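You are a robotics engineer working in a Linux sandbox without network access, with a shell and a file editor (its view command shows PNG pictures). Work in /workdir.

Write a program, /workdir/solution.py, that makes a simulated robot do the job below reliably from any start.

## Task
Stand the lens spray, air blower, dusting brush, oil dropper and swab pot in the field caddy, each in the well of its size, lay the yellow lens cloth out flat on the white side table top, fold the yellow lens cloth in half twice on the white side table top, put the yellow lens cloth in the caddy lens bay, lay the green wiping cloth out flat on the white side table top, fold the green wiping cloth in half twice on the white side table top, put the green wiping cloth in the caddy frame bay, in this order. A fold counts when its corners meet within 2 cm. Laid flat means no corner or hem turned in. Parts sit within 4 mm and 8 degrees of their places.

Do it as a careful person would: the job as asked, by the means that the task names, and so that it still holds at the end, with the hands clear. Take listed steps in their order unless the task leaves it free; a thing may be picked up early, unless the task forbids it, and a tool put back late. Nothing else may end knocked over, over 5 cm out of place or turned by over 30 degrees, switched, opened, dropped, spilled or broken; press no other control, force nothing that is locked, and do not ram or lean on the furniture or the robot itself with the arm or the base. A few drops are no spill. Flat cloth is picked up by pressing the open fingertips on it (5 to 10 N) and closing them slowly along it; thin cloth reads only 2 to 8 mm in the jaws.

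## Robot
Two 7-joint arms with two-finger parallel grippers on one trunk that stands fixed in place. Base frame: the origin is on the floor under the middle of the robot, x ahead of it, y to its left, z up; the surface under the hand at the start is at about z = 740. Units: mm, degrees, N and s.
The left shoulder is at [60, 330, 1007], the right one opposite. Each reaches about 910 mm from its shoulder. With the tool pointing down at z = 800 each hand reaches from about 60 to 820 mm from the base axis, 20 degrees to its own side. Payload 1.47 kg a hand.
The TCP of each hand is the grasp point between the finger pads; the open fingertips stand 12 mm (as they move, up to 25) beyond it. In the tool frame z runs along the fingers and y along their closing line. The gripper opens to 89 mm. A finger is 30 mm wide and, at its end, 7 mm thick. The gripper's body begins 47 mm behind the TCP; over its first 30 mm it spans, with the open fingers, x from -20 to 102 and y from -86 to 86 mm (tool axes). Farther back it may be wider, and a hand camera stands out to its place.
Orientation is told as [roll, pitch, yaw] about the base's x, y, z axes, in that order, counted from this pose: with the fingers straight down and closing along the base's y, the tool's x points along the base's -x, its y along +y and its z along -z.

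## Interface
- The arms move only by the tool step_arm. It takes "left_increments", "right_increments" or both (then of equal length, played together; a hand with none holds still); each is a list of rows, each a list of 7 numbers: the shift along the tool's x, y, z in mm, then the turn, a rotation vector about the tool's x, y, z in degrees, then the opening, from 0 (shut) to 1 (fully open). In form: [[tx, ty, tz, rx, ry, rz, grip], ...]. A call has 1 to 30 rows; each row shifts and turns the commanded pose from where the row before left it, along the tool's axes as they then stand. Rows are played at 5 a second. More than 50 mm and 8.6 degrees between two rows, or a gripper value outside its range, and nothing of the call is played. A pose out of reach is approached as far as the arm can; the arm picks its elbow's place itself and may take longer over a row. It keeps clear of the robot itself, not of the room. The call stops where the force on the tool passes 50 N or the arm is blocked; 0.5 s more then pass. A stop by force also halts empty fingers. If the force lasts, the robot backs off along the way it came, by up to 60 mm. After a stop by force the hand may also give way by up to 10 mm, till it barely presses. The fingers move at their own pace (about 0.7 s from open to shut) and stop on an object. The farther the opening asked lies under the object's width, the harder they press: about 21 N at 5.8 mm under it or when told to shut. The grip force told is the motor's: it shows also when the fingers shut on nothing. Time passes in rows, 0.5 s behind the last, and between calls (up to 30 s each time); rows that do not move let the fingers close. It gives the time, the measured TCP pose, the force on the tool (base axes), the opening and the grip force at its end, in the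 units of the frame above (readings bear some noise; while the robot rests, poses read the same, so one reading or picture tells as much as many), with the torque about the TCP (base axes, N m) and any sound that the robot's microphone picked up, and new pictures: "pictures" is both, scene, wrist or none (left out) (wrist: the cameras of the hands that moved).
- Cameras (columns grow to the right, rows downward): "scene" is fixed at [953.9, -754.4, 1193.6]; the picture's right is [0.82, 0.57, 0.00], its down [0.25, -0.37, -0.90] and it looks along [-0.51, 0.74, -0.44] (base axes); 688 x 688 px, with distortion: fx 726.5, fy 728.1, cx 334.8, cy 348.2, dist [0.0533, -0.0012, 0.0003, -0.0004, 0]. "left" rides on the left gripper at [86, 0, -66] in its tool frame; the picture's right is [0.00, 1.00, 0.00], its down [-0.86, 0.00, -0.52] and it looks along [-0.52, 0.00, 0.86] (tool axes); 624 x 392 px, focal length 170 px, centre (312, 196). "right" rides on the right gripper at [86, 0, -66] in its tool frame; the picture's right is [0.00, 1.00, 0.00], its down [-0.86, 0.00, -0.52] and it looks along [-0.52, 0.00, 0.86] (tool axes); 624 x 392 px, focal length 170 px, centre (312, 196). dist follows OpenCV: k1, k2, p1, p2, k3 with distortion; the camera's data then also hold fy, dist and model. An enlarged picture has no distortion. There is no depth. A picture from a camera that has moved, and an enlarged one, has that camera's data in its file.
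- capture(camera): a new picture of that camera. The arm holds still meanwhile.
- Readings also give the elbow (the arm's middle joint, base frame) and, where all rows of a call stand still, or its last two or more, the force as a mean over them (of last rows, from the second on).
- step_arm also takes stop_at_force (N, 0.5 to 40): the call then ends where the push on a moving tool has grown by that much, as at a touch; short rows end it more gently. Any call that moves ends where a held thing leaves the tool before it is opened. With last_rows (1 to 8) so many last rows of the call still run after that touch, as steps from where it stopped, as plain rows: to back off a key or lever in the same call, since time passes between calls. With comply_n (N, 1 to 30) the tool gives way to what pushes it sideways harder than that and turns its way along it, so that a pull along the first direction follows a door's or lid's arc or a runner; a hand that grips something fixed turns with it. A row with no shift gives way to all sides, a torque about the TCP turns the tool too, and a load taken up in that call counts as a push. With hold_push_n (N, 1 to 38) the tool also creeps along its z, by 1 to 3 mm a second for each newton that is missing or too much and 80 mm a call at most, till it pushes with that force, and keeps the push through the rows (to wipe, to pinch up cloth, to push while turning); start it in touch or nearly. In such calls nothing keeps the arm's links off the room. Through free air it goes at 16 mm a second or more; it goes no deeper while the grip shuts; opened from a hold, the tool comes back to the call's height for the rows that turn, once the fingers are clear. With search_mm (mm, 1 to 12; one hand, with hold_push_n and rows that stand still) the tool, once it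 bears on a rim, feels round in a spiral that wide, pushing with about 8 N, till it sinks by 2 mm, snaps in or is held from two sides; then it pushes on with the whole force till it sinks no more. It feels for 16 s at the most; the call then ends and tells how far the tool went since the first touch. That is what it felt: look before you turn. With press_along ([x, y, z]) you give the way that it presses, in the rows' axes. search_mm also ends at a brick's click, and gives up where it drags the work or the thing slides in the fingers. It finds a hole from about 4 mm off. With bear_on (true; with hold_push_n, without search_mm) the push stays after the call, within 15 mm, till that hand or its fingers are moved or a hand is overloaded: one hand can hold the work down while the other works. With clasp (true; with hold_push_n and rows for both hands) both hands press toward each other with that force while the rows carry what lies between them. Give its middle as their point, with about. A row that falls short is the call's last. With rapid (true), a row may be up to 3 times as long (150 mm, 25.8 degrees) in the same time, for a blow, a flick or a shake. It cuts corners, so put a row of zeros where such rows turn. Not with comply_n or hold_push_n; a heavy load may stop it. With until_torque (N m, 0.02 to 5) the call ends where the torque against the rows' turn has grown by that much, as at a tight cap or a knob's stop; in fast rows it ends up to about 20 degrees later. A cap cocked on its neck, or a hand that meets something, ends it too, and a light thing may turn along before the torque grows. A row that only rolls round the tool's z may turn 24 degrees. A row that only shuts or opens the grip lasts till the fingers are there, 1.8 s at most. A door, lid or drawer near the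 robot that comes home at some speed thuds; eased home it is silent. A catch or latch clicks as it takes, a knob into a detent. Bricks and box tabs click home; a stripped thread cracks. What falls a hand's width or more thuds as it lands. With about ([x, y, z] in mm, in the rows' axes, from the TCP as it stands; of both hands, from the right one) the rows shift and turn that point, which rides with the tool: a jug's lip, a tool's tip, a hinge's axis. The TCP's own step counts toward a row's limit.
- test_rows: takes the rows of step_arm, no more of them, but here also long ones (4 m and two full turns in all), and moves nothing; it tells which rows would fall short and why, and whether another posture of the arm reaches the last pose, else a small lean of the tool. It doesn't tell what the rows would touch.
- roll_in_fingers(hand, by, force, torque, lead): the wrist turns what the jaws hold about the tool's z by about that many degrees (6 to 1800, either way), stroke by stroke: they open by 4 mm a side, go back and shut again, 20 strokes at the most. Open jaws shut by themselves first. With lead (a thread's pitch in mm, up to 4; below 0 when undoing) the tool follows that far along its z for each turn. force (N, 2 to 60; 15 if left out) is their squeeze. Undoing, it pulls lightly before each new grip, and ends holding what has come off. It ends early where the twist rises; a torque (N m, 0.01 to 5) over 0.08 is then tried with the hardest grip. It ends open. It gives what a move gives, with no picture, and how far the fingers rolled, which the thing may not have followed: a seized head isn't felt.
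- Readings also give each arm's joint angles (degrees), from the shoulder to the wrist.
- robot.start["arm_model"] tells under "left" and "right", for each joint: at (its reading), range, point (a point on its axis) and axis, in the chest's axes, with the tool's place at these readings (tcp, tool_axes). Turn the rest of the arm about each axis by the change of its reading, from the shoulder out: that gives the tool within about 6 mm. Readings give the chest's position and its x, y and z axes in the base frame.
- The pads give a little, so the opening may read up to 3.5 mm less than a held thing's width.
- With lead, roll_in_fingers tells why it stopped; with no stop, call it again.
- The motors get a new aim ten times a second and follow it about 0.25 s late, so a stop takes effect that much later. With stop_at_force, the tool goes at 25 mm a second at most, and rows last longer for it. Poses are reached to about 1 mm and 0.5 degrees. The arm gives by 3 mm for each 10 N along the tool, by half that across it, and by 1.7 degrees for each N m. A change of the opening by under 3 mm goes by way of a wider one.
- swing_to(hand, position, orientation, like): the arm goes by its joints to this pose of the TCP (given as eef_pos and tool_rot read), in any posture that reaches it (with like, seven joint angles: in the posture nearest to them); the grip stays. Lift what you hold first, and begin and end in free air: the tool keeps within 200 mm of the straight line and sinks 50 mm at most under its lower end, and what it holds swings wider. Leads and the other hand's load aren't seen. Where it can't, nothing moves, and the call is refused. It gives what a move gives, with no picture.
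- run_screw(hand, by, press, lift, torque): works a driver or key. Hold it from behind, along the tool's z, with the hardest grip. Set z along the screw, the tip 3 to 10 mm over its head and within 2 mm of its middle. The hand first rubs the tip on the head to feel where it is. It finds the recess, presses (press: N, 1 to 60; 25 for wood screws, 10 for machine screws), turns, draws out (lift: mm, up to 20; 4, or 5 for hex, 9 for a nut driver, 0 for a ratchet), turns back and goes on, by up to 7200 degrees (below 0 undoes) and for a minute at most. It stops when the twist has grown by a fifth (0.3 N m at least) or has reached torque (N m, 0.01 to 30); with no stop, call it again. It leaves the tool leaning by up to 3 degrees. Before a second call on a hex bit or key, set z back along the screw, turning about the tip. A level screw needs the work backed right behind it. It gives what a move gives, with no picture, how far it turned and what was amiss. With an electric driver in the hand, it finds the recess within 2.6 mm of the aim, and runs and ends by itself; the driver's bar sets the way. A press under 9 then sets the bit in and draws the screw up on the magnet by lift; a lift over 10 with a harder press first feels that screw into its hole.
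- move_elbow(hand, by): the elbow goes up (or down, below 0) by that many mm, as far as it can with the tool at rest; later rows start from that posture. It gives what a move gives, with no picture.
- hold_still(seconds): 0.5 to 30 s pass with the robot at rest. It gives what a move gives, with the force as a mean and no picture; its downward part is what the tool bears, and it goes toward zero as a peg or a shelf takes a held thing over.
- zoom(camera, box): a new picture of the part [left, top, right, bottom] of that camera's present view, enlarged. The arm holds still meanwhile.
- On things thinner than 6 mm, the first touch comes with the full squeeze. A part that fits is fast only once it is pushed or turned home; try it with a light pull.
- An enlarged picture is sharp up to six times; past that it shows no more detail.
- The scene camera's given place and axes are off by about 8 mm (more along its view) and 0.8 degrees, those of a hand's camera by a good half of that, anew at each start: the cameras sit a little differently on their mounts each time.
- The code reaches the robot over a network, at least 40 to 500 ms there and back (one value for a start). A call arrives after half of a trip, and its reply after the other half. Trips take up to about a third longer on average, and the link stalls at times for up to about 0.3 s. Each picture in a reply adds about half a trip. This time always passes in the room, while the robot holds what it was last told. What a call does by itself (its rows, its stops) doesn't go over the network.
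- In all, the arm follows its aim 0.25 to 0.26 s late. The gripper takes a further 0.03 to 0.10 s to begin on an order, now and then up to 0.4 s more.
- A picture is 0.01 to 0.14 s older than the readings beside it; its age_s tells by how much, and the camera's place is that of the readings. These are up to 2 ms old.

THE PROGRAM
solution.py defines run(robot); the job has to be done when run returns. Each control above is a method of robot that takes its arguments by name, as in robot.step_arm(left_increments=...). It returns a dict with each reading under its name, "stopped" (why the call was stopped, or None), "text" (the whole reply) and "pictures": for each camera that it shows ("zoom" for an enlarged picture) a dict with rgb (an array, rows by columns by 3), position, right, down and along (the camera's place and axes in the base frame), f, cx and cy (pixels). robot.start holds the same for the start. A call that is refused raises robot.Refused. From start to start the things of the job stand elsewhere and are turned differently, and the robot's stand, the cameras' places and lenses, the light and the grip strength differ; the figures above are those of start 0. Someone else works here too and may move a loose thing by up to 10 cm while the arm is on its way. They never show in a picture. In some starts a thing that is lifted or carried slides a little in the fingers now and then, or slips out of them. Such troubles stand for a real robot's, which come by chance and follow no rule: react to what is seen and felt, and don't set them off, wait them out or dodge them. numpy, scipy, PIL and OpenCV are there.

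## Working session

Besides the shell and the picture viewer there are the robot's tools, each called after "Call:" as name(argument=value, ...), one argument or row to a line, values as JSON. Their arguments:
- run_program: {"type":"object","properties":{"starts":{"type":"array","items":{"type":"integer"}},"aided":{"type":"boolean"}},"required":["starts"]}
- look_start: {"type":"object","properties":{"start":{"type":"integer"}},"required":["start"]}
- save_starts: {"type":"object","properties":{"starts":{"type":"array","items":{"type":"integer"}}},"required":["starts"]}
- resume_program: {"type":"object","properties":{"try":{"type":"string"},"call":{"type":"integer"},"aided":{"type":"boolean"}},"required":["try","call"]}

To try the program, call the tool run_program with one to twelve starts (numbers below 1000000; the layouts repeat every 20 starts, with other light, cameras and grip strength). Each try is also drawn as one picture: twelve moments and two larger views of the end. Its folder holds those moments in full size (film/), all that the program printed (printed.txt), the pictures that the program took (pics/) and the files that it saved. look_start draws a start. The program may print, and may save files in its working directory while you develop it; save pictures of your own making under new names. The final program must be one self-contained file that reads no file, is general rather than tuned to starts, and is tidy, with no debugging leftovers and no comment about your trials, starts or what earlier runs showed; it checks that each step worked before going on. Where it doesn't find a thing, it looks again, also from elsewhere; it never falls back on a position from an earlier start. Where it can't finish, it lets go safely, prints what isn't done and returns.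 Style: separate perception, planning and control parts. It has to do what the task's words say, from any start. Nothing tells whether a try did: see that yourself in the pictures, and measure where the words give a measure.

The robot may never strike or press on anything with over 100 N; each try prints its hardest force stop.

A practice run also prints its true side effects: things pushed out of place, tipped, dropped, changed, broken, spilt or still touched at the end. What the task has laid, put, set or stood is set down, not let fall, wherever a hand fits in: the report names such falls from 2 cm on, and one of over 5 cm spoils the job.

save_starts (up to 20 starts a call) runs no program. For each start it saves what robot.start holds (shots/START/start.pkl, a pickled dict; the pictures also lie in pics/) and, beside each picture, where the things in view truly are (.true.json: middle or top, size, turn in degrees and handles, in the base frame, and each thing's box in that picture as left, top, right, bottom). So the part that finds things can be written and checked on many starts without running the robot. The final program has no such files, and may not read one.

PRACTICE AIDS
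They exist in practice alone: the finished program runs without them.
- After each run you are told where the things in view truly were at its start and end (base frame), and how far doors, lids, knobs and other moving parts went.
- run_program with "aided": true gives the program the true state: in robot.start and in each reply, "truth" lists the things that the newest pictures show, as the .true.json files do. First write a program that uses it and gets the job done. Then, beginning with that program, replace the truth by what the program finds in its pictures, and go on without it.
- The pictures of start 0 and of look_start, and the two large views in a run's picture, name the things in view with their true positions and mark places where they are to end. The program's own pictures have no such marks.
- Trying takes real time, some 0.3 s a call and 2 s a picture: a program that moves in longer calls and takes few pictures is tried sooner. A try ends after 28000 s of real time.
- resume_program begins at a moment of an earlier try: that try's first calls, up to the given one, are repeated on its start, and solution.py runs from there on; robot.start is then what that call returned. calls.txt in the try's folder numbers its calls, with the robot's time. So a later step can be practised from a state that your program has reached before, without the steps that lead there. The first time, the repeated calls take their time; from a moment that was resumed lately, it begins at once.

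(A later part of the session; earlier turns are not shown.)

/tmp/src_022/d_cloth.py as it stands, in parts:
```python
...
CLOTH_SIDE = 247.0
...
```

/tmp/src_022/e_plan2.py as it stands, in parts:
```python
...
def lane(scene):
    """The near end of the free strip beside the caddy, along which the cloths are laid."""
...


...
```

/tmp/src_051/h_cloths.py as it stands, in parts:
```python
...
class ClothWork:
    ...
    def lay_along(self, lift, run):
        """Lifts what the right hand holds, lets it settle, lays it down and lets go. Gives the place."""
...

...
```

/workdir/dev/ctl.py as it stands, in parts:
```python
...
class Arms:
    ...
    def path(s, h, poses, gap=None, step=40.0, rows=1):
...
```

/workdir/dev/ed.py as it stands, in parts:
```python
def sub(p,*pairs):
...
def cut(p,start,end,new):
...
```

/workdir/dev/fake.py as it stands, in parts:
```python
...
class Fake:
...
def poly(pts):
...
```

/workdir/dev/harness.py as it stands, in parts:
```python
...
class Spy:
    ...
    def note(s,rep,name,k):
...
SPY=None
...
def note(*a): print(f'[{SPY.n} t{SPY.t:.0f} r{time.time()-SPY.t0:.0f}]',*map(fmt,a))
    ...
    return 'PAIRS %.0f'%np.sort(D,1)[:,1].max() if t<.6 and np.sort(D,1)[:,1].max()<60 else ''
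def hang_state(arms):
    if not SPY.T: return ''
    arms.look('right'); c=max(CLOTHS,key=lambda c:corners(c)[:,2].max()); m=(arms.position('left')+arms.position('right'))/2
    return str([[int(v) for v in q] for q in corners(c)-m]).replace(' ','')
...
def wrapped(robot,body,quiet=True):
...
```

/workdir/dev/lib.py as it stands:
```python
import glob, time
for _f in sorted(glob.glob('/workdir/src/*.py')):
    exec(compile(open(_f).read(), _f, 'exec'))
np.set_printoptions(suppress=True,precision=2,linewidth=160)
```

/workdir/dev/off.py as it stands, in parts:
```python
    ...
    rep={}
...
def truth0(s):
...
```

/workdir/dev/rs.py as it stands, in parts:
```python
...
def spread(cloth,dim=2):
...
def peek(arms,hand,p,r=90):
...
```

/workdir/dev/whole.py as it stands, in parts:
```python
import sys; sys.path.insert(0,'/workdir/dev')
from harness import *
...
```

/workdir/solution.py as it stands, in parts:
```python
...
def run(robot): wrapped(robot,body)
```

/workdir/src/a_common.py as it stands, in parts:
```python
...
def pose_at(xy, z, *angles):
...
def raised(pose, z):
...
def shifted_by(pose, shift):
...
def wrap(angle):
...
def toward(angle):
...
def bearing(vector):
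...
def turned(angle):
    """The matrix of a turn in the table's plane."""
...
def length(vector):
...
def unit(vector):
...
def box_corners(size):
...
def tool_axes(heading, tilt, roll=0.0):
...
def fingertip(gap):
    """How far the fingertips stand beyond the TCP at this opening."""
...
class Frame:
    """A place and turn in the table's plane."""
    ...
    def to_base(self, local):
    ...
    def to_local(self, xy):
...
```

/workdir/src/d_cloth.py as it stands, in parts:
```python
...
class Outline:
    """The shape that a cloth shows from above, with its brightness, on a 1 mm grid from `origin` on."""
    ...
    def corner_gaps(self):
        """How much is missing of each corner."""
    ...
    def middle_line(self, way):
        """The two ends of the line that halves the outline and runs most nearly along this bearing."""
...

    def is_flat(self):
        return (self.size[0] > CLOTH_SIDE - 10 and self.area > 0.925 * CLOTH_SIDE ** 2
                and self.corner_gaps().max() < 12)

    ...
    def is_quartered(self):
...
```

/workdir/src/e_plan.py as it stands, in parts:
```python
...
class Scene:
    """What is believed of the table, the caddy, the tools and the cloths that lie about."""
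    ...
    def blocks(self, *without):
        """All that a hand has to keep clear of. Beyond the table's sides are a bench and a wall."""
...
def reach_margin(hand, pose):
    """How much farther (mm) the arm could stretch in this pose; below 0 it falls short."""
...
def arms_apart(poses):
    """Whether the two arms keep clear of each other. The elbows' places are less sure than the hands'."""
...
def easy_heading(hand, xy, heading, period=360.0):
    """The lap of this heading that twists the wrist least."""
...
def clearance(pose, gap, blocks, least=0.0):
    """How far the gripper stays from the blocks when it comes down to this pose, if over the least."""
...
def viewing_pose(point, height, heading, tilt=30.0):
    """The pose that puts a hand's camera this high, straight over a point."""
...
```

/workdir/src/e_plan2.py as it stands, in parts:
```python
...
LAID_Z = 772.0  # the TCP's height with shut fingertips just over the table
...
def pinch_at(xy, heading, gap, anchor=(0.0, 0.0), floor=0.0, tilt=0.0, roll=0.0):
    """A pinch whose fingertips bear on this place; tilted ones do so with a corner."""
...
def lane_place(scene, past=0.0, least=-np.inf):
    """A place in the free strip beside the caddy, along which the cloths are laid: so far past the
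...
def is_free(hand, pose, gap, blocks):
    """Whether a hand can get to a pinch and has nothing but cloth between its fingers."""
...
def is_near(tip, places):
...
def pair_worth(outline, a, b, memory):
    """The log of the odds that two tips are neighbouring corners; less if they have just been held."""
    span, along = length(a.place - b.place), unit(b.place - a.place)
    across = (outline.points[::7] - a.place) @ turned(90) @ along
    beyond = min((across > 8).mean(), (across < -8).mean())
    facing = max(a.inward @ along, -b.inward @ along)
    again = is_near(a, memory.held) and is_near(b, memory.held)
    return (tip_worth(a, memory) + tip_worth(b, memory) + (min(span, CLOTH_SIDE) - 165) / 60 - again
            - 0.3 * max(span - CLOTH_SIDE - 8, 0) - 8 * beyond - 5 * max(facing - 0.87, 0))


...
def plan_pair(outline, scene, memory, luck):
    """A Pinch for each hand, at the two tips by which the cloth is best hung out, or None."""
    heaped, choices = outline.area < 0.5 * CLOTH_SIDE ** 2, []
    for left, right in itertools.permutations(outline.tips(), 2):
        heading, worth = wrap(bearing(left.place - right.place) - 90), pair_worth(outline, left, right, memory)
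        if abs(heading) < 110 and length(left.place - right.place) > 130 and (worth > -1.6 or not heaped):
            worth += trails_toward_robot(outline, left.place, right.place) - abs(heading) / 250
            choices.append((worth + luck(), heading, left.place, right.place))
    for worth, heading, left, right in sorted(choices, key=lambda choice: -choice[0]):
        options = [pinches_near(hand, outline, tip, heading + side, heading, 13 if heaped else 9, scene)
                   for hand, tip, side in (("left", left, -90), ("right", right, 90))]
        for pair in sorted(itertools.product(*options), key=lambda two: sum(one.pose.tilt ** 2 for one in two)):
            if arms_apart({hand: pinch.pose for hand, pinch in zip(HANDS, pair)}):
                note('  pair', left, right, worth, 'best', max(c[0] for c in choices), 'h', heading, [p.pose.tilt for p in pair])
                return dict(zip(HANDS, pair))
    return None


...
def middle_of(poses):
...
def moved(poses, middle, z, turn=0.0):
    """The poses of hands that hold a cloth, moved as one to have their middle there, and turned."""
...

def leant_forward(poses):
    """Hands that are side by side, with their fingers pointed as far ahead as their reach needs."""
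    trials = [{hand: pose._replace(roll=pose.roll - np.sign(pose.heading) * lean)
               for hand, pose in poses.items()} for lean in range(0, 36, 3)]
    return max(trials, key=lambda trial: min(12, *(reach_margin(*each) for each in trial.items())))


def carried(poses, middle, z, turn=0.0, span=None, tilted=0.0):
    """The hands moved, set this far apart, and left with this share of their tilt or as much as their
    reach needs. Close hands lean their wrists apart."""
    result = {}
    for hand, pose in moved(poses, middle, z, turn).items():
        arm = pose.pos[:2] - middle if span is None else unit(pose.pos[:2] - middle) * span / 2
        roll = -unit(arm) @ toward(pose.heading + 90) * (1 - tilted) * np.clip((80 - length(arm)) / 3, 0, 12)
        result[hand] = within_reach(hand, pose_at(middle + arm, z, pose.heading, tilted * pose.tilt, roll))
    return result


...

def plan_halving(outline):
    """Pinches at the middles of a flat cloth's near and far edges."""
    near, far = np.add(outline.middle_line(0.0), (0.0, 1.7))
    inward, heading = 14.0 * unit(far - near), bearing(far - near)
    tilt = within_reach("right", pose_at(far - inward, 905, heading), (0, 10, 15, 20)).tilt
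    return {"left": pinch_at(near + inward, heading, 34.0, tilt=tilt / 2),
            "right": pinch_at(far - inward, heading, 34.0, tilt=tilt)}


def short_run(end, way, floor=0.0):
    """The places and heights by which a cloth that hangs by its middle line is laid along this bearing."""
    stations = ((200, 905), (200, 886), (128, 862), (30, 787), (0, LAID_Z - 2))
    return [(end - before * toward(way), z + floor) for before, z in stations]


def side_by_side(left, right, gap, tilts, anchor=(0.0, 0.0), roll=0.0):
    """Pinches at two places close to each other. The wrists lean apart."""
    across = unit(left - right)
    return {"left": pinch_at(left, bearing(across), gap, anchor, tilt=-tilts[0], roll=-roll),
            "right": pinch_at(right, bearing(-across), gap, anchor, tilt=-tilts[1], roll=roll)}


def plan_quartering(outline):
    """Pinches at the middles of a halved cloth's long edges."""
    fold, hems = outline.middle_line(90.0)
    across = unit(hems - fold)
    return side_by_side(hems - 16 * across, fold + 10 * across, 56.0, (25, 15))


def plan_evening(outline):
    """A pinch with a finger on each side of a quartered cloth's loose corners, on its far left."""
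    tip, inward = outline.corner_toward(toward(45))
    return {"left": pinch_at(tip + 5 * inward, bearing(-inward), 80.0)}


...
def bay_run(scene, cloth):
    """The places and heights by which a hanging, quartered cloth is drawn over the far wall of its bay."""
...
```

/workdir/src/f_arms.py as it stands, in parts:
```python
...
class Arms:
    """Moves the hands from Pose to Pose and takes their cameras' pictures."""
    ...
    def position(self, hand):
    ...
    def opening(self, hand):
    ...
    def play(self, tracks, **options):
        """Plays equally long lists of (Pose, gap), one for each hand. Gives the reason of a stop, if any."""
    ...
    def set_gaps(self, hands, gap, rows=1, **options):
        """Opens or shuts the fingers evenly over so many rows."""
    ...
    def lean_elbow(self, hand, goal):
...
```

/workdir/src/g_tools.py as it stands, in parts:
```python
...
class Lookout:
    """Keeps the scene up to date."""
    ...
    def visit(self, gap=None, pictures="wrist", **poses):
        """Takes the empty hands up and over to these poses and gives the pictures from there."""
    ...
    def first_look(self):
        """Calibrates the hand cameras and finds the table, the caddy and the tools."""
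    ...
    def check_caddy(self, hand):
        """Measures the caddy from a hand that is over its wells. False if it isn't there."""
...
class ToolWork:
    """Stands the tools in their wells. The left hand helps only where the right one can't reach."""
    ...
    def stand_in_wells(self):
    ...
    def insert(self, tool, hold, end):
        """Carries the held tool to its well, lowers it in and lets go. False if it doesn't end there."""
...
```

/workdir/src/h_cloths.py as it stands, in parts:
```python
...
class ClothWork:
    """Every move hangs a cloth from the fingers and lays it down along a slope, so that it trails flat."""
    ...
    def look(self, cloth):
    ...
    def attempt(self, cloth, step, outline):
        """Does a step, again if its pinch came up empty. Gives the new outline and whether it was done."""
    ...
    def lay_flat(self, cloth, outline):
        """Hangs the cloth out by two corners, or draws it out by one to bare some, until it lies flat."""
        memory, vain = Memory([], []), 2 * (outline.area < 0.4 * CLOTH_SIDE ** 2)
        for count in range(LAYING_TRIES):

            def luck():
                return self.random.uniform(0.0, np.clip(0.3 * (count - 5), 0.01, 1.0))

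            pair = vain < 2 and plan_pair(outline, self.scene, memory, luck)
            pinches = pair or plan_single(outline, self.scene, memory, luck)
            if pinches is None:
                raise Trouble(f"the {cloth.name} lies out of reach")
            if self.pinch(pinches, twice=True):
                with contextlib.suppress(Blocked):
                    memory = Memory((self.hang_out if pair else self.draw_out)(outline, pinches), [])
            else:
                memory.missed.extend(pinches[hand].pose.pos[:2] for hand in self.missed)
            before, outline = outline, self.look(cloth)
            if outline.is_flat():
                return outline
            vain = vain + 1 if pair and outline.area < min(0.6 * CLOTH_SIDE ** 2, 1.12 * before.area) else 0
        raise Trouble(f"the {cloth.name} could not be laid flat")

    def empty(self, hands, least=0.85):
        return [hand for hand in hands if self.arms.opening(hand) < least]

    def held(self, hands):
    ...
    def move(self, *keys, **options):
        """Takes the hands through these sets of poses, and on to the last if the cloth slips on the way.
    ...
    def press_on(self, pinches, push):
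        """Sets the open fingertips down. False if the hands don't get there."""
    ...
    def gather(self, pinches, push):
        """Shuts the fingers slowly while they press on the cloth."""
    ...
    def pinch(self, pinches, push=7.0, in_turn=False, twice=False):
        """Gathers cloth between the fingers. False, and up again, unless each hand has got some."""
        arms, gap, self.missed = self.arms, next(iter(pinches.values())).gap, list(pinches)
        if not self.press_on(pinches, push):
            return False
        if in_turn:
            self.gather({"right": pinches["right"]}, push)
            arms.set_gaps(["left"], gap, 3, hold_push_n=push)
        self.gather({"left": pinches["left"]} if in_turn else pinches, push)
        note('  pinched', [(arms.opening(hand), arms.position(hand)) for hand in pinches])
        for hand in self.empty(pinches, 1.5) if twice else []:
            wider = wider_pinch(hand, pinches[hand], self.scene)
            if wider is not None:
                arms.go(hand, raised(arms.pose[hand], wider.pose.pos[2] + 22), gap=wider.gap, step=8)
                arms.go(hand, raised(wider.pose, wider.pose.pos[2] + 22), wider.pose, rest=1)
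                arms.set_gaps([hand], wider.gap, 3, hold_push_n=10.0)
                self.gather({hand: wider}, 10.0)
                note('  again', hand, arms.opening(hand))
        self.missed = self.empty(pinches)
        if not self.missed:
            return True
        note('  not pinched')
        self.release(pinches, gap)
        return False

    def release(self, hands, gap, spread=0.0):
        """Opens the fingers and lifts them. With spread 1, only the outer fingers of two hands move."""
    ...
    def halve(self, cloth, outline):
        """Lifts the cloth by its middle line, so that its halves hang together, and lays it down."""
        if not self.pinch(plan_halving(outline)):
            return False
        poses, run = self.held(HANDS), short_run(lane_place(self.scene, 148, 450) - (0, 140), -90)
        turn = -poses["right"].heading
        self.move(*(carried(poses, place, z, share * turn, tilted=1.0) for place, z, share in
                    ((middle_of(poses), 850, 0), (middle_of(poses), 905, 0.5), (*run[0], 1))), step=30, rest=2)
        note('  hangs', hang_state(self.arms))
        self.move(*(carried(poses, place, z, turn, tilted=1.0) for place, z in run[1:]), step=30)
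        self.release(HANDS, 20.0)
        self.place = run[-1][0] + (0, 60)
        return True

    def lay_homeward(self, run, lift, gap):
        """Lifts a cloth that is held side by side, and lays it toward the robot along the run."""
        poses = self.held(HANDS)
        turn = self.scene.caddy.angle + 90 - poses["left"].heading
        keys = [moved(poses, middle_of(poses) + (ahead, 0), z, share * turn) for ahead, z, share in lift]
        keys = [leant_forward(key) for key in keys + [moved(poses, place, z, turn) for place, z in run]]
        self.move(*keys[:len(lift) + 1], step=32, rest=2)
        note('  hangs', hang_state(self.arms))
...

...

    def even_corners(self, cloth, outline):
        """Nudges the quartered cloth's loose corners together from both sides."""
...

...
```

```bash
cd /workdir; cp -r src /tmp/src_080; cat > /tmp/e1.py <<'E'
import sys; sys.path.insert(0,'/workdir/dev')
from ed import *
sub('src/d_cloth.py',('''    def is_flat(self):
''','''    def is_spread(self):
        return self.size[0] > CLOTH_SIDE - 22 and self.area > 0.88 * CLOTH_SIDE ** 2

    def is_flat(self):
'''))
sub('src/e_plan2.py',
('''    again = is_near(a, memory.held) and is_near(b, memory.held)
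''','''    again = (is_near(a, memory.held) and is_near(b, memory.held)) * (1 if outline.is_spread() else 5)
'''),
('(worth > -1.6 or not heaped)','worth > -6'))
cut('src/e_plan2.py','def leant_forward','def carried','''def leant(pose, angle):
    """The pose with its fingers swung away from the robot by this angle."""
    axes = Rotation.from_euler("y", -angle, degrees=True) * Rotation.from_matrix(tool_axes(*pose[1:]))
    heading, dip, roll = axes.as_euler("ZYX", degrees=True)
    return Pose(pose.pos, pose.heading + wrap(heading - pose.heading), -dip, wrap(roll - 180.0))


def leant_into_reach(poses):
    """Hands that are side by side, with their fingers swung ahead or back as far as their reach needs."""
    trials = [{hand: leant(pose, angle) for hand, pose in poses.items()}
              for angle in sorted(range(-39, 36, 3), key=abs)]
    return max(trials, key=lambda trial: min(12, *(reach_margin(*each) for each in trial.items())))


''')
cut('src/e_plan2.py','def short_run','def side_by_side','''def wall_run(scene):
    """The places and heights by which a cloth that hangs by its middle line is drawn over the caddy's
    side, which combs its corners out behind it, and laid in the lane."""
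    x = np.clip(scene.caddy.to_local((450, scene.caddy.origin[1]))[0], -85, -35)
    stations = ((-30, 935), (-30, 882), (20, 850), (70, 800), (110, 778), (235, LAID_Z - 2))
    return [(scene.caddy.to_base((x, CADDY_SIZE[1] / 2 + past)), z) for past, z in stations]


def short_edge_run(scene):
    """The like, over the table's near edge, for the second fold."""
    stations = ((-28, 920), (-28, 828), (20, 808), (100, 786), (max(205, 470 - lane_place(scene)[0]), LAID_Z))
    return [(lane_place(scene, past) - (0, 40 * (past < 50)), z) for past, z in stations]


''')
sub('src/e_plan2.py',('''def plan_halving(outline):''','''def plan_smoothing(corner, inward, scene):
    """A hand with nearly shut fingers a little way in from a corner. They lean so that the inner one bears."""
    spot = corner + 80 * inward
    for hand in sorted(HANDS, key=lambda each: length(SHOULDER[each][:2] - spot)):
        for tilt in (0, 10, 20):
            heading = easy_heading(hand, spot, bearing(inward) + 90, 180)
            pinch = pinch_at(spot, heading, 6.0, inward, tilt=tilt, roll=-1.5 * inward @ toward(heading + 90))
            if is_free(hand, shifted_by(pinch.pose, -40 * inward), FULL_GAP, scene.blocks()):
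                return hand, pinch
    return None, None


def plan_halving(outline):'''))
cut('src/e_plan2.py','    fold, hems = outline.middle_line(90.0)','def plan_evening','''    hems, fold = outline.middle_line(90.0)
    across = unit(fold - hems)
    return side_by_side(fold - 10 * across, hems + 16 * across, 56.0, (25, 15))


''')
sub('src/h_cloths.py',
('2 * (outline.area < 0.4 * CLOTH_SIDE ** 2)','3 * (outline.area < 0.4 * CLOTH_SIDE ** 2)'),('vain < 2 and','vain < 3 and'),
('''            if outline.is_flat():
                return outline
''','''            if outline.is_spread():
                outline = self.smooth_corners(cloth, outline, memory.held)
            if outline.is_flat():
                return outline
'''),
('''    def empty(self, hands''','''    def smooth_corners(self, cloth, outline, held):
        """Strokes the corners outward that are short or have just been held: one finger holds the cloth
        down, and the other one skims it as the jaws open."""
        arms, corners = self.arms, outline.corners()
        for corner, opposite, gap in zip(corners, np.roll(corners, 2, axis=0), outline.corner_gaps()):
            if gap > 7 or any(length(corner - place) < 70 for place in held):
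                hand, pinch = plan_smoothing(corner, unit(opposite - corner), self.scene)
                note('  smooth', hand, corner, gap)
                if hand and self.press_on({hand: pinch}, 5.0):
                    pose = arms.pose[hand]
                    arms.play({hand: [(raised(shifted_by(pose, pinch.anchor * (pinch.gap - each) / 2),
                                              pose.pos[2] + fingertip(each) - fingertip(pinch.gap)), each)
                                      for each in (*np.linspace(pinch.gap, 86, 12)[1:], 86)]}, hold_push_n=5.0)
                    arms.go(hand, raised(arms.pose[hand], 810))
        return self.look(cloth)

    def empty(self, hands'''),
('''        poses, run = self.held(HANDS), short_run(lane_place(self.scene, 148, 450) - (0, 140), -90)
        turn = -poses["right"].heading''','''        poses, run = self.held(HANDS), wall_run(self.scene)
        turn = self.scene.caddy.angle - poses["right"].heading'''),
('(middle_of(poses), 905, 0.5), (*run[0], 1))','(middle_of(poses), 920, 0.5), (*run[0], 1))'),
("note('  hangs', hang_state(self.arms))\n        self.move(*(carried","note('  hangs', hang_state(self.arms, cloth))\n        self.move(*(carried"),
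('self.place = run[-1][0] + (0, 60)','self.place = run[-1][0] - (0, 45)'),
('''            self.gather({"right": pinches["right"]}, push)
            arms.set_gaps(["left"], gap, 3, hold_push_n=push)
        self.gather({"left": pinches["left"]} if in_turn else pinches, push)''','''            self.gather({"left": pinches["left"]}, push)
            arms.set_gaps(["right"], gap, 3, hold_push_n=push)
        self.gather({"right": pinches["right"]} if in_turn else pinches, push)'''))
cut('src/h_cloths.py','    def lay_homeward','    def even_corners','''    def lay_along(self, cloth, hands, lift, run, gap):
        """Lifts a cloth that is held side by side, and lays it along the run."""
        poses = self.held(hands)
        turn = self.scene.caddy.angle - 90 - poses["right"].heading
        keys = [moved(poses, middle_of(poses) + (ahead, 0), z, share * turn) for ahead, z, share in lift]
        keys = [leant_into_reach(key) for key in keys + [moved(poses, place, z, turn) for place, z in run]]
        self.move(*keys[:len(lift) + 1], step=32, rest=2)
        note('  hangs', hang_state(self.arms, cloth))
        self.move(*keys[len(lift) + 1:], step=30)
        self.release(hands, gap)
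        self.place = run[-1][0] + 45 * unit(run[0][0] - run[-1][0])

    def quarter(self, cloth, outline):
        """Folds the halved cloth in the same way across."""
        if not self.pinch(plan_quartering(outline), push=10.0, in_turn=True):
            return False
        self.lay_along(cloth, HANDS, ((0, 850, 0), (0, 915, 0.5)), short_edge_run(self.scene), 20.0)
        return True

''')
sub('dev/harness.py',('def hang_state(arms):','def hang_state(arms,c):'),("c=max(CLOTHS,key=lambda c:corners(c)[:,2].max()); m=(arms.position('left')+arms.position('right'))/2","m=np.mean([arms.position(h) for h in HANDS if arms.gap[h]<1] or [np.zeros(3)],0)"))
E
python3 /tmp/e1.py; cat > /tmp/r2.py <<'E'
import sys; sys.path.insert(0,'/workdir/dev')
from lib import *
for tb in ((510,99),(510,148),(560,198),(560,98),(660,98)):
    sc=Scene(); sc.table=Frame(tb,0); sc.caddy=Frame(np.add(tb,(-22,-275)),0); sc.seated=set(TOOLS)
    P={h:p.pose for h,p in side_by_side(np.array([500,50.]),np.array([500,-50.]),56.,(25,15)).items()}
    K=[leant_into_reach(moved(P,pl,z)) for pl,z in short_edge_run(sc)]
    f=lambda K:[[int(reach_margin(h,p)) for h,p in k.items()]+[int(k['right'].roll)]+[int(clearance(p,16,sc.blocks())) for p in k.values()] for k in K]
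    print(tb,'Q',f(K))
    P={'left':pose_at((400,0),800,0),'right':pose_at((622,0),800,0)}
    K=[carried(P,pl,z,tilted=1.) for pl,z in wall_run(sc)]; print('   F',f(K),[int(arms_apart(k)) for k in K])
E
python3 /tmp/r2.py
```

```text
(510, 99) Q [[17, 38, -18, 40, 40], [19, 48, -30, 40, 40], [21, 61, -18, 40, 40], [14, 66, 0, 40, 40], [152, 116, 0, 40, 29]]
   F [[157, 139, 0, 40, 40], [174, 155, 0, 40, 40], [222, 141, 0, 40, 35], [174, 122, 0, 40, 40], [142, 101, 0, 40, 40], [61, 22, 0, 40, 40]] [0, 0, 0, 1, 1, 1]
(510, 148) Q [[17, 24, -24, 40, 40], [20, 32, -36, 40, 40], [12, 43, -21, 40, 40], [22, 53, -6, 40, 40], [143, 99, 0, 40, 29]]
   F [[195, 119, 0, 40, 40], [213, 134, 0, 40, 40], [184, 116, 0, 40, 35], [138, 95, 0, 40, 40], [108, 72, 0, 40, 40], [37, 15, 0, 40, 40]] [0, 0, 1, 1, 1, 1]
(560, 198) Q [[15, 21, -12, 40, 40], [19, 29, -24, 40, 40], [16, 41, -12, 40, 40], [44, 53, 0, 40, 40], [149, 86, 0, 40, 29]]
   F [[214, 93, 0, 40, 40], [194, 108, 0, 40, 40], [149, 86, 0, 40, 40], [105, 62, 0, 40, 40], [78, 37, 0, 40, 40], [22, 18, 0, 40, 40]] [0, 0, 1, 1, 1, 0]
(560, 98) Q [[13, 48, -3, 40, 40], [16, 60, -15, 40, 40], [16, 72, -3, 40, 40], [61, 86, 0, 40, 40], [162, 118, 0, 40, 29]]
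   F [[155, 137, 0, 40, 40], [172, 152, 0, 40, 40], [220, 138, 0, 40, 40], [177, 120, 0, 40, 40], [145, 99, 0, 40, 40], [64, 20, 0, 40, 40]] [0, 0, 0, 1, 1, 1]
(660, 98) Q [[79, 92, 0, 40, 40], [53, 92, 0, 40, 40], [95, 110, 0, 40, 40], [157, 117, 0, 40, 40], [185, 116, 0, 40, 29]]
   F [[99, 48, 0, 40, 40], [114, 62, 0, 40, 40], [157, 49, 0, 40, 40], [198, 33, 0, 40, 40], [218, 15, 0, 40, 40], [151, 30, 0, 40, 40]] [0, 0, 0, 0, 0, 0]
```

```bash
cd /workdir; sed -i 's/(110, 778), (235, LAID_Z - 2))/(110, 778), (222, LAID_Z - 2))/' src/e_plan2.py; cat > dev/x1.py <<'E'
from rs import *
import harness, random
def plan_grab(o,two=1,tl=28,tr=10,roll=2.,inner=20.,out=18.,off=8,half=50,**k):
    near,far=o.middle_line(0.); inw=unit(near-far); gap=inner+out; acr=turned(90)@-inw
    mid=far+(inner-gap/2-22*np.sin(np.radians(roll)))*inw
    if two: return side_by_side(mid+half*acr,mid-half*acr,gap,(tl,tr),inw,-roll)
    return {'right':pinch_at(mid-off*acr,bearing(-acr),gap,inw,roll=-roll)}
def close(w,P,push=6.,scoop=0.,anchor=1.,**k):
    arms=w.arms; tracks={}
    for h,pin in P.items():
        p0=arms.pose[h]; g0=arms.opening(h); G=[*np.linspace(g0,8,int(g0/4)+1)[1:],4.,0.,0.,0.]; tr=[]
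        sg=np.sign(tool_axes(*p0[1:])[:2,1]@pin.anchor)
        def geo(p,g):
            A=tool_axes(*p[1:]); low=min((A@(x,y*(g/2+e),22))[2] for x in(-13,13) for y in(-1,1) for e in(0,7)); return np.r_[(A@(0,sg*anchor*g/2,22))[:2],low]
        for g in G:
            s=np.clip((k.get('inner',20)+2-g)/(k.get('inner',20)-4),0,1); p=p0._replace(roll=p0.roll-np.sign(pin.pose.roll)*scoop*s)
            tr.append((p._replace(pos=p0.pos+geo(p0,g0)-geo(p,max(g,2))),g))
        tracks[h]=tr
    arms.play(tracks,hold_push_n=push)
def regrasp(w,c,o,name,V,bay=False):
    arms=w.arms; P=plan_grab(o,**V); C0=corners(c).copy()
    if not w.press_on(P,V.get('push',6.)): return o
    z0=[arms.position(h)[2] for h in P]
    close(w,P,**V); g=[arms.opening(h) for h in P]
    peek(arms,'right',arms.position('right')-(0,0,16),32); n1=harness.SPY.n; arms.look('right'); C1=corners(c).copy()
    if w.empty(P): note('RG',name,'EMPTY',g); w.release(P,30.); return w.look(c)
    poses=w.held(P); m=middle_of(poses); w.move(moved(poses,m-(3,0),795),step=15,rest=1); peek(arms,'right',arms.position('right')-(0,0,20),32)
    w.lay_along(c,list(P),((-10,815,0),(-55,890,.3),(-60,930,.6)),bay_run(w.scene,c) if bay else short_edge_run(w.scene),16.)
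    o=w.look(c); note('RG',name,'bay' if bay else 'tab',c.colour,n1,g,C0,C1,corners(c)); return o
VAR=dict(T0={},T1=dict(roll=6.),T2=dict(roll=6.,inner=33.,out=14.),T3=dict(roll=6.,scoop=18.,inner=22.),T4=dict(roll=6.,push=2.5),
 S1=dict(two=0,roll=5.,inner=22.),S2=dict(two=0,roll=6.,scoop=20.,inner=24.),S3=dict(two=0,roll=5.,inner=36.,out=14.))
def series(w,c,count,tmax):
    o=w.look(c); o=w.lay_flat(c,o)
    for step,ok in ((w.halve,Outline.is_halved),(w.quarter,Outline.is_quartered)):
        o,done=w.attempt(c,step,o); note('STEP',step.__name__,done,ok(o))
        if not (done and ok(o)): return False
    names=list(VAR); random.shuffle(names)
    for i in range(count):
        if spread(c)>42 or not o.is_quartered() or time.time()-harness.SPY.t0>tmax: break
        try: o=regrasp(w,c,o,names[i],VAR[names[i]])
        except Blocked: o=w.look(c)
    regrasp(w,c,o,names[-1],VAR[names[-1]],bay=True); w.lookout.check_caddy('right'); return True
def body(robot):
    lib.LAYING_TRIES=9
    arms=Arms(robot); lo=Lookout(arms); w=ClothWork(arms,lo); lo.first_look(); ToolWork(arms,lo).stand_in_wells()
    for c,tmax in ((CLOTHS[1],1500),(CLOTHS[0],2200)):
        w.place=lo.scene.heaps.pop(c).frame.origin
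        while time.time()-harness.SPY.t0<tmax+100:
            if series(w,c,5,tmax): break
        else: return
E
cat > solution.py <<'E'
import sys; sys.path.insert(0,'/workdir/dev')
from x1 import *
def run(robot): wrapped(robot,body)
E
cat dev/fake.py | head -60; cat /tmp/t6.py
```

```text
from off import *
import lib
lib.truth=lambda *a:0; lib.truth_tilt=lambda *a:0; lib.true_state=lambda *a:''; lib.corners=lambda *a:np.zeros((4,3)); lib.spreads=lambda *a:0; lib.hang_state=lambda *a:0; lib.true_now=lambda *a:0
class Fake:
    class Refused(Exception): pass
    def __init__(s,n):
        s.start=pickle.load(open(f'/workdir/shots/{n}/start.pkl','rb')); s.M={h:ArmModel(s.start,h) for h in HANDS}
        s.q={h:np.array(s.start[h+'_joint angles'],float) for h in HANDS}; s.p={h:read_pose(s.start,h) for h in HANDS}; s.gap={h:89. for h in HANDS}; s.n=0; s.maxy=0; s.warn=[]
    def rep(s,stopped=None):
        s.n+=1; r=dict(stopped=stopped,pictures={},text='')
        for h in HANDS:
            r.update({h+'_eef_pos':s.p[h][0].copy(),h+'_tool_rot':Rotation.from_matrix(s.p[h][1]@TOOL_AT_ZERO).as_euler('xyz',degrees=True),h+'_finger_gap':max(s.gap[h],1.5),h+'_force':[0,0,0],h+'_joint angles':s.q[h].copy(),h+'_elbow':s.M[h].links(s.q[h])[0][3]})
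        return r
    def step_arm(s,left_increments=(),right_increments=(),**k):
        if left_increments and right_increments: assert len(left_increments)==len(right_increments)
        for i in range(max(len(left_increments),len(right_increments))):
            assert i<30
            for h,rows in (('left',left_increments),('right',right_increments)):
                if rows:
                    r=np.array(rows[i]); assert length(r[:3])<=50 and length(r[3:6])<=8.6 and 0<=r[6]<=1
                    p,R=s.p[h]; s.p[h]=(p+R@r[:3],R@Rotation.from_rotvec(r[3:6],degrees=True).as_matrix()); s.gap[h]=r[6]*89
                    for f in (.3,.5,1,1): s.q[h]=s.q[h]+f*s.M[h].step_to(s.q[h],*s.p[h])[0]
                    P,_,t,_=s.M[h].links(s.q[h]); lo,hi=np.transpose(s.M[h].joints['range'])
                    if length(t-s.p[h][0])>3 or (s.q[h]<lo).any() or (s.q[h]>hi).any(): s.warn.append((s.n,h,np.round(s.p[h][0]),np.round(s.q[h])))
                    if h=='right': s.ml=min(getattr(s,'ml',99),s.M[h].lean(s.q[h])); s.j6=min(getattr(s,'j6',99),s.q[h][5])
                    if h=='left': s.maxy=max(s.maxy,P[3,1])
            if k.get('stop_at_force')==2 and length(s.p['left'][0]-s.p['right'][0])>228: return s.rep('force')
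        return s.rep()
    def swing_to(s,hand,position,orientation,like):
        q=np.array(like,float)
        for _ in range(60):
            st,idle=s.M[hand].step_to(q,*s.p[hand]); q=q+.5*st+.3*idle*(idle@(np.array(like)-q))
        for _ in range(5): q=q+s.M[hand].step_to(q,*s.p[hand])[0]
        s.q[hand]=q; return s.rep()
    def move_elbow(s,hand,by):
        M=s.M[hand]; z=M.links(s.q[hand])[0][3,2]+by; c=[M.with_lean(s.q[hand],g) for g in range(15,75,5)]
        s.q[hand]=min(c,key=lambda q:abs(M.links(q)[0][3,2]-z)); return s.rep()
def poly(pts):
    pts=np.array(pts,float); o=pts.min(0)-20; c=np.round(pts-o).astype(np.int32)[:,::-1]; m=np.zeros((500,500),np.uint8); cv2.fillPoly(m,[c],1)
    return Outline(cv2.findContours(m,cv2.RETR_EXTERNAL,cv2.CHAIN_APPROX_NONE)[0][0],np.full(m.shape,100,np.float32),o)
import sys; sys.path.insert(0,'/workdir/dev')
from fake import *
verbose=len(sys.argv)>1
for n in ([int(a) for a in sys.argv[1:]] or (0,1,4,5,6,8,10,14,18)):
    R=Fake(n); lib.note=(lambda *a:print(R.n,*a)) if verbose else lambda *a:None
    if verbose:
        rep=R.rep
        def rp(*a):
            r=rep(*a); print(R.n,'R',np.round(R.p['right'][0]),np.round(R.q['right']),' L',np.round(R.p['left'][0]),np.round(r['left_elbow'][1])); return r
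        R.rep=rp
    T=truth0(n); arms=Arms(R); lo=Lookout(arms); sc=lo.scene; tb=np.array(T['white side table top']['top'][:2]); sc.table=Frame(tb,0); sc.caddy=Frame(tb+(-22,-275),0); sc.seated=set(TOOLS)
    side={h:np.sign(arms.pose[h].heading) for h in HANDS}
    arms.go("left", pose_at((500,280), 1020, 150*side['left'])); arms.lean_elbow("left",42); R.maxy=0; lo.visit(left=pose_at((460,270),980,0),right=pose_at((440,-110),980,0))
    near=lane_place(sc); w=ClothWork(arms,lo)
    for c,h in zip(CLOTHS,((-143,215),(5,224))):
        sc.heaps[c]=Block(Frame(tb+h,0),0,0,0)
        nr=lane_place(sc,30,310)
        seq=[poly(tb+h+np.array([[-80,20],[0,60],[70,30],[60,-50],[-20,-50]])),poly(nr+np.array([[30,170],[190,110],[275,-105],[70,-30]])),
             poly(near+np.array([[85,125],[290,125],[330,80],[330,-80],[290,-125],[85,-125]])),poly(near+(185,0)+box_corners(253)),poly(lane_place(sc,148,450)-(0,80)+box_corners((253,126))),
             *[poly(lane_place(sc,70,400)+(58,-70)+box_corners(128))]*2,poly(sc.caddy.to_base(c.bay)+box_corners(124))]
        def look(cloth,place):
            by=sc.caddy.to_local(place)[1]<91; hand,other=HANDS[::-1] if by else HANDS; lo.visit(None,'none',**{hand:viewing_pose(place,290 if by else 370,0,10),other:PARK[other]}); return seq.pop(0)
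        lo.cloth_outline=look; lo.check_caddy=lambda h:True; w.stow(c)
    print(n,tb,"lean",round(R.ml),'calls',R.n,'max elbow y',round(R.maxy),"j6",round(R.j6),len(R.warn),R.warn[:1],R.warn[-1:])
```

```bash
cd /workdir; cat > /tmp/t7.py <<'E'
import sys; sys.path.insert(0,'/workdir/dev')
from fake import *
import x1, harness, types
harness.SPY=types.SimpleNamespace(n=0,t0=time.time(),T={},t=0)
x1.note=lib.note=lambda *a:None; x1.spread=lambda c:0; x1.peek=lambda *a:None; x1.corners=lambda c:np.zeros((4,3)); lib.hang_state=lambda *a:0; Arms.look=lambda *a:None
for n in ([int(a) for a in sys.argv[1:]] or (0,1,4,5,8,10)):
    R=Fake(n); T=truth0(n); arms=Arms(R); lo=Lookout(arms); sc=lo.scene; tb=np.array(T['white side table top']['top'][:2]); sc.table=Frame(tb,0); sc.caddy=Frame(tb+(-22,-275),0); sc.seated=set(TOOLS)
    side={h:np.sign(arms.pose[h].heading) for h in HANDS}
    arms.go("left", pose_at((500,280), 1020, 150*side['left'])); arms.lean_elbow("left",42); R.maxy=0; lo.visit(left=pose_at((460,270),980,0),right=pose_at((440,-110),980,0))
    near=lane_place(sc); w=ClothWork(arms,lo)
    for c,h in zip(CLOTHS,((-143,215),(5,224))):
        nr=lane_place(sc,30,310); w.place=tb+h; q=short_edge_run(sc)[-1][0]
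        seq=[poly(tb+h+np.array([[-80,20],[0,60],[70,30],[60,-50],[-20,-50]])),poly(nr+np.array([[30,170],[190,110],[275,-105],[70,-30]])),
             poly(near+np.array([[85,125],[290,125],[330,80],[330,-80],[290,-125],[85,-125]])),*[poly(near+(185,0)+box_corners(253))]*2,poly(wall_run(sc)[-1][0]-(0,45)+box_corners((253,126))),
             *[poly(q-(45,0)+box_corners(128))]*6,poly(sc.caddy.to_base(c.bay)+box_corners(124))]
        def look(cloth,place):
            by=sc.caddy.to_local(place)[1]<91; hand,other=HANDS[::-1] if by else HANDS; lo.visit(None,'none',**{hand:viewing_pose(place,290 if by else 370,0,10),other:PARK[other]}); return seq.pop(0)
        lo.cloth_outline=look; lo.check_caddy=lambda h:True; print(x1.series(w,c,5,1e9),len(seq),end=' ')
    print(n,tb,"lean",round(R.ml),'calls',R.n,'max elbow y',round(R.maxy),"j6",round(R.j6),len(R.warn),R.warn[:1],R.warn[-1:])
E
python3 /tmp/t7.py
```

```text
False 8 False 8 0 [610.  98.] lean -8 calls 93 max elbow y 243 j6 40 0 [] []
False 8 False 8 1 [660.  98.] lean -5 calls 96 max elbow y 244 j6 39 0 [] []
False 8 False 8 4 [560. 198.] lean -8 calls 126 max elbow y 244 j6 41 0 [] []
False 8 False 8 5 [560.  98.] lean -8 calls 119 max elbow y 244 j6 38 0 [] []
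False 8 False 8 8 [510.  99.] lean -13 calls 124 max elbow y 256 j6 35 0 [] []
False 8 False 8 10 [510. 148.] lean -13 calls 124 max elbow y 243 j6 38 0 [] []
```

```bash
cd /workdir; sed -i 's/\*\[poly(near+(185,0)+box_corners(253))\]\*2/poly(near+(185,0)+box_corners(253))/' /tmp/t7.py; python3 /tmp/t7.py
```

```text
True 0 True 0 0 [610.  98.] lean -13 calls 256 max elbow y 251 j6 13 0 [] []
True 0 True 0 1 [660.  98.] lean -10 calls 254 max elbow y 244 j6 13 0 [] []
True 0 True 0 4 [560. 198.] lean -14 calls 288 max elbow y 251 j6 22 0 [] []
True 0 True 0 5 [560.  98.] lean -18 calls 291 max elbow y 283 j6 11 1 [(84, 'right', array([369.,  73., 788.]), array([ 32.,  22.,  23., 125., -38.,  32., 175.]))] [(84, 'right', array([369.,  73., 788.]), array([ 32.,  22.,  23., 125., -38.,  32., 175.]))]
True 0 True 0 8 [510.  99.] lean -20 calls 289 max elbow y 256 j6 14 0 [] []
True 0 True 0 10 [510. 148.] lean -20 calls 290 max elbow y 264 j6 17 0 [] []
```

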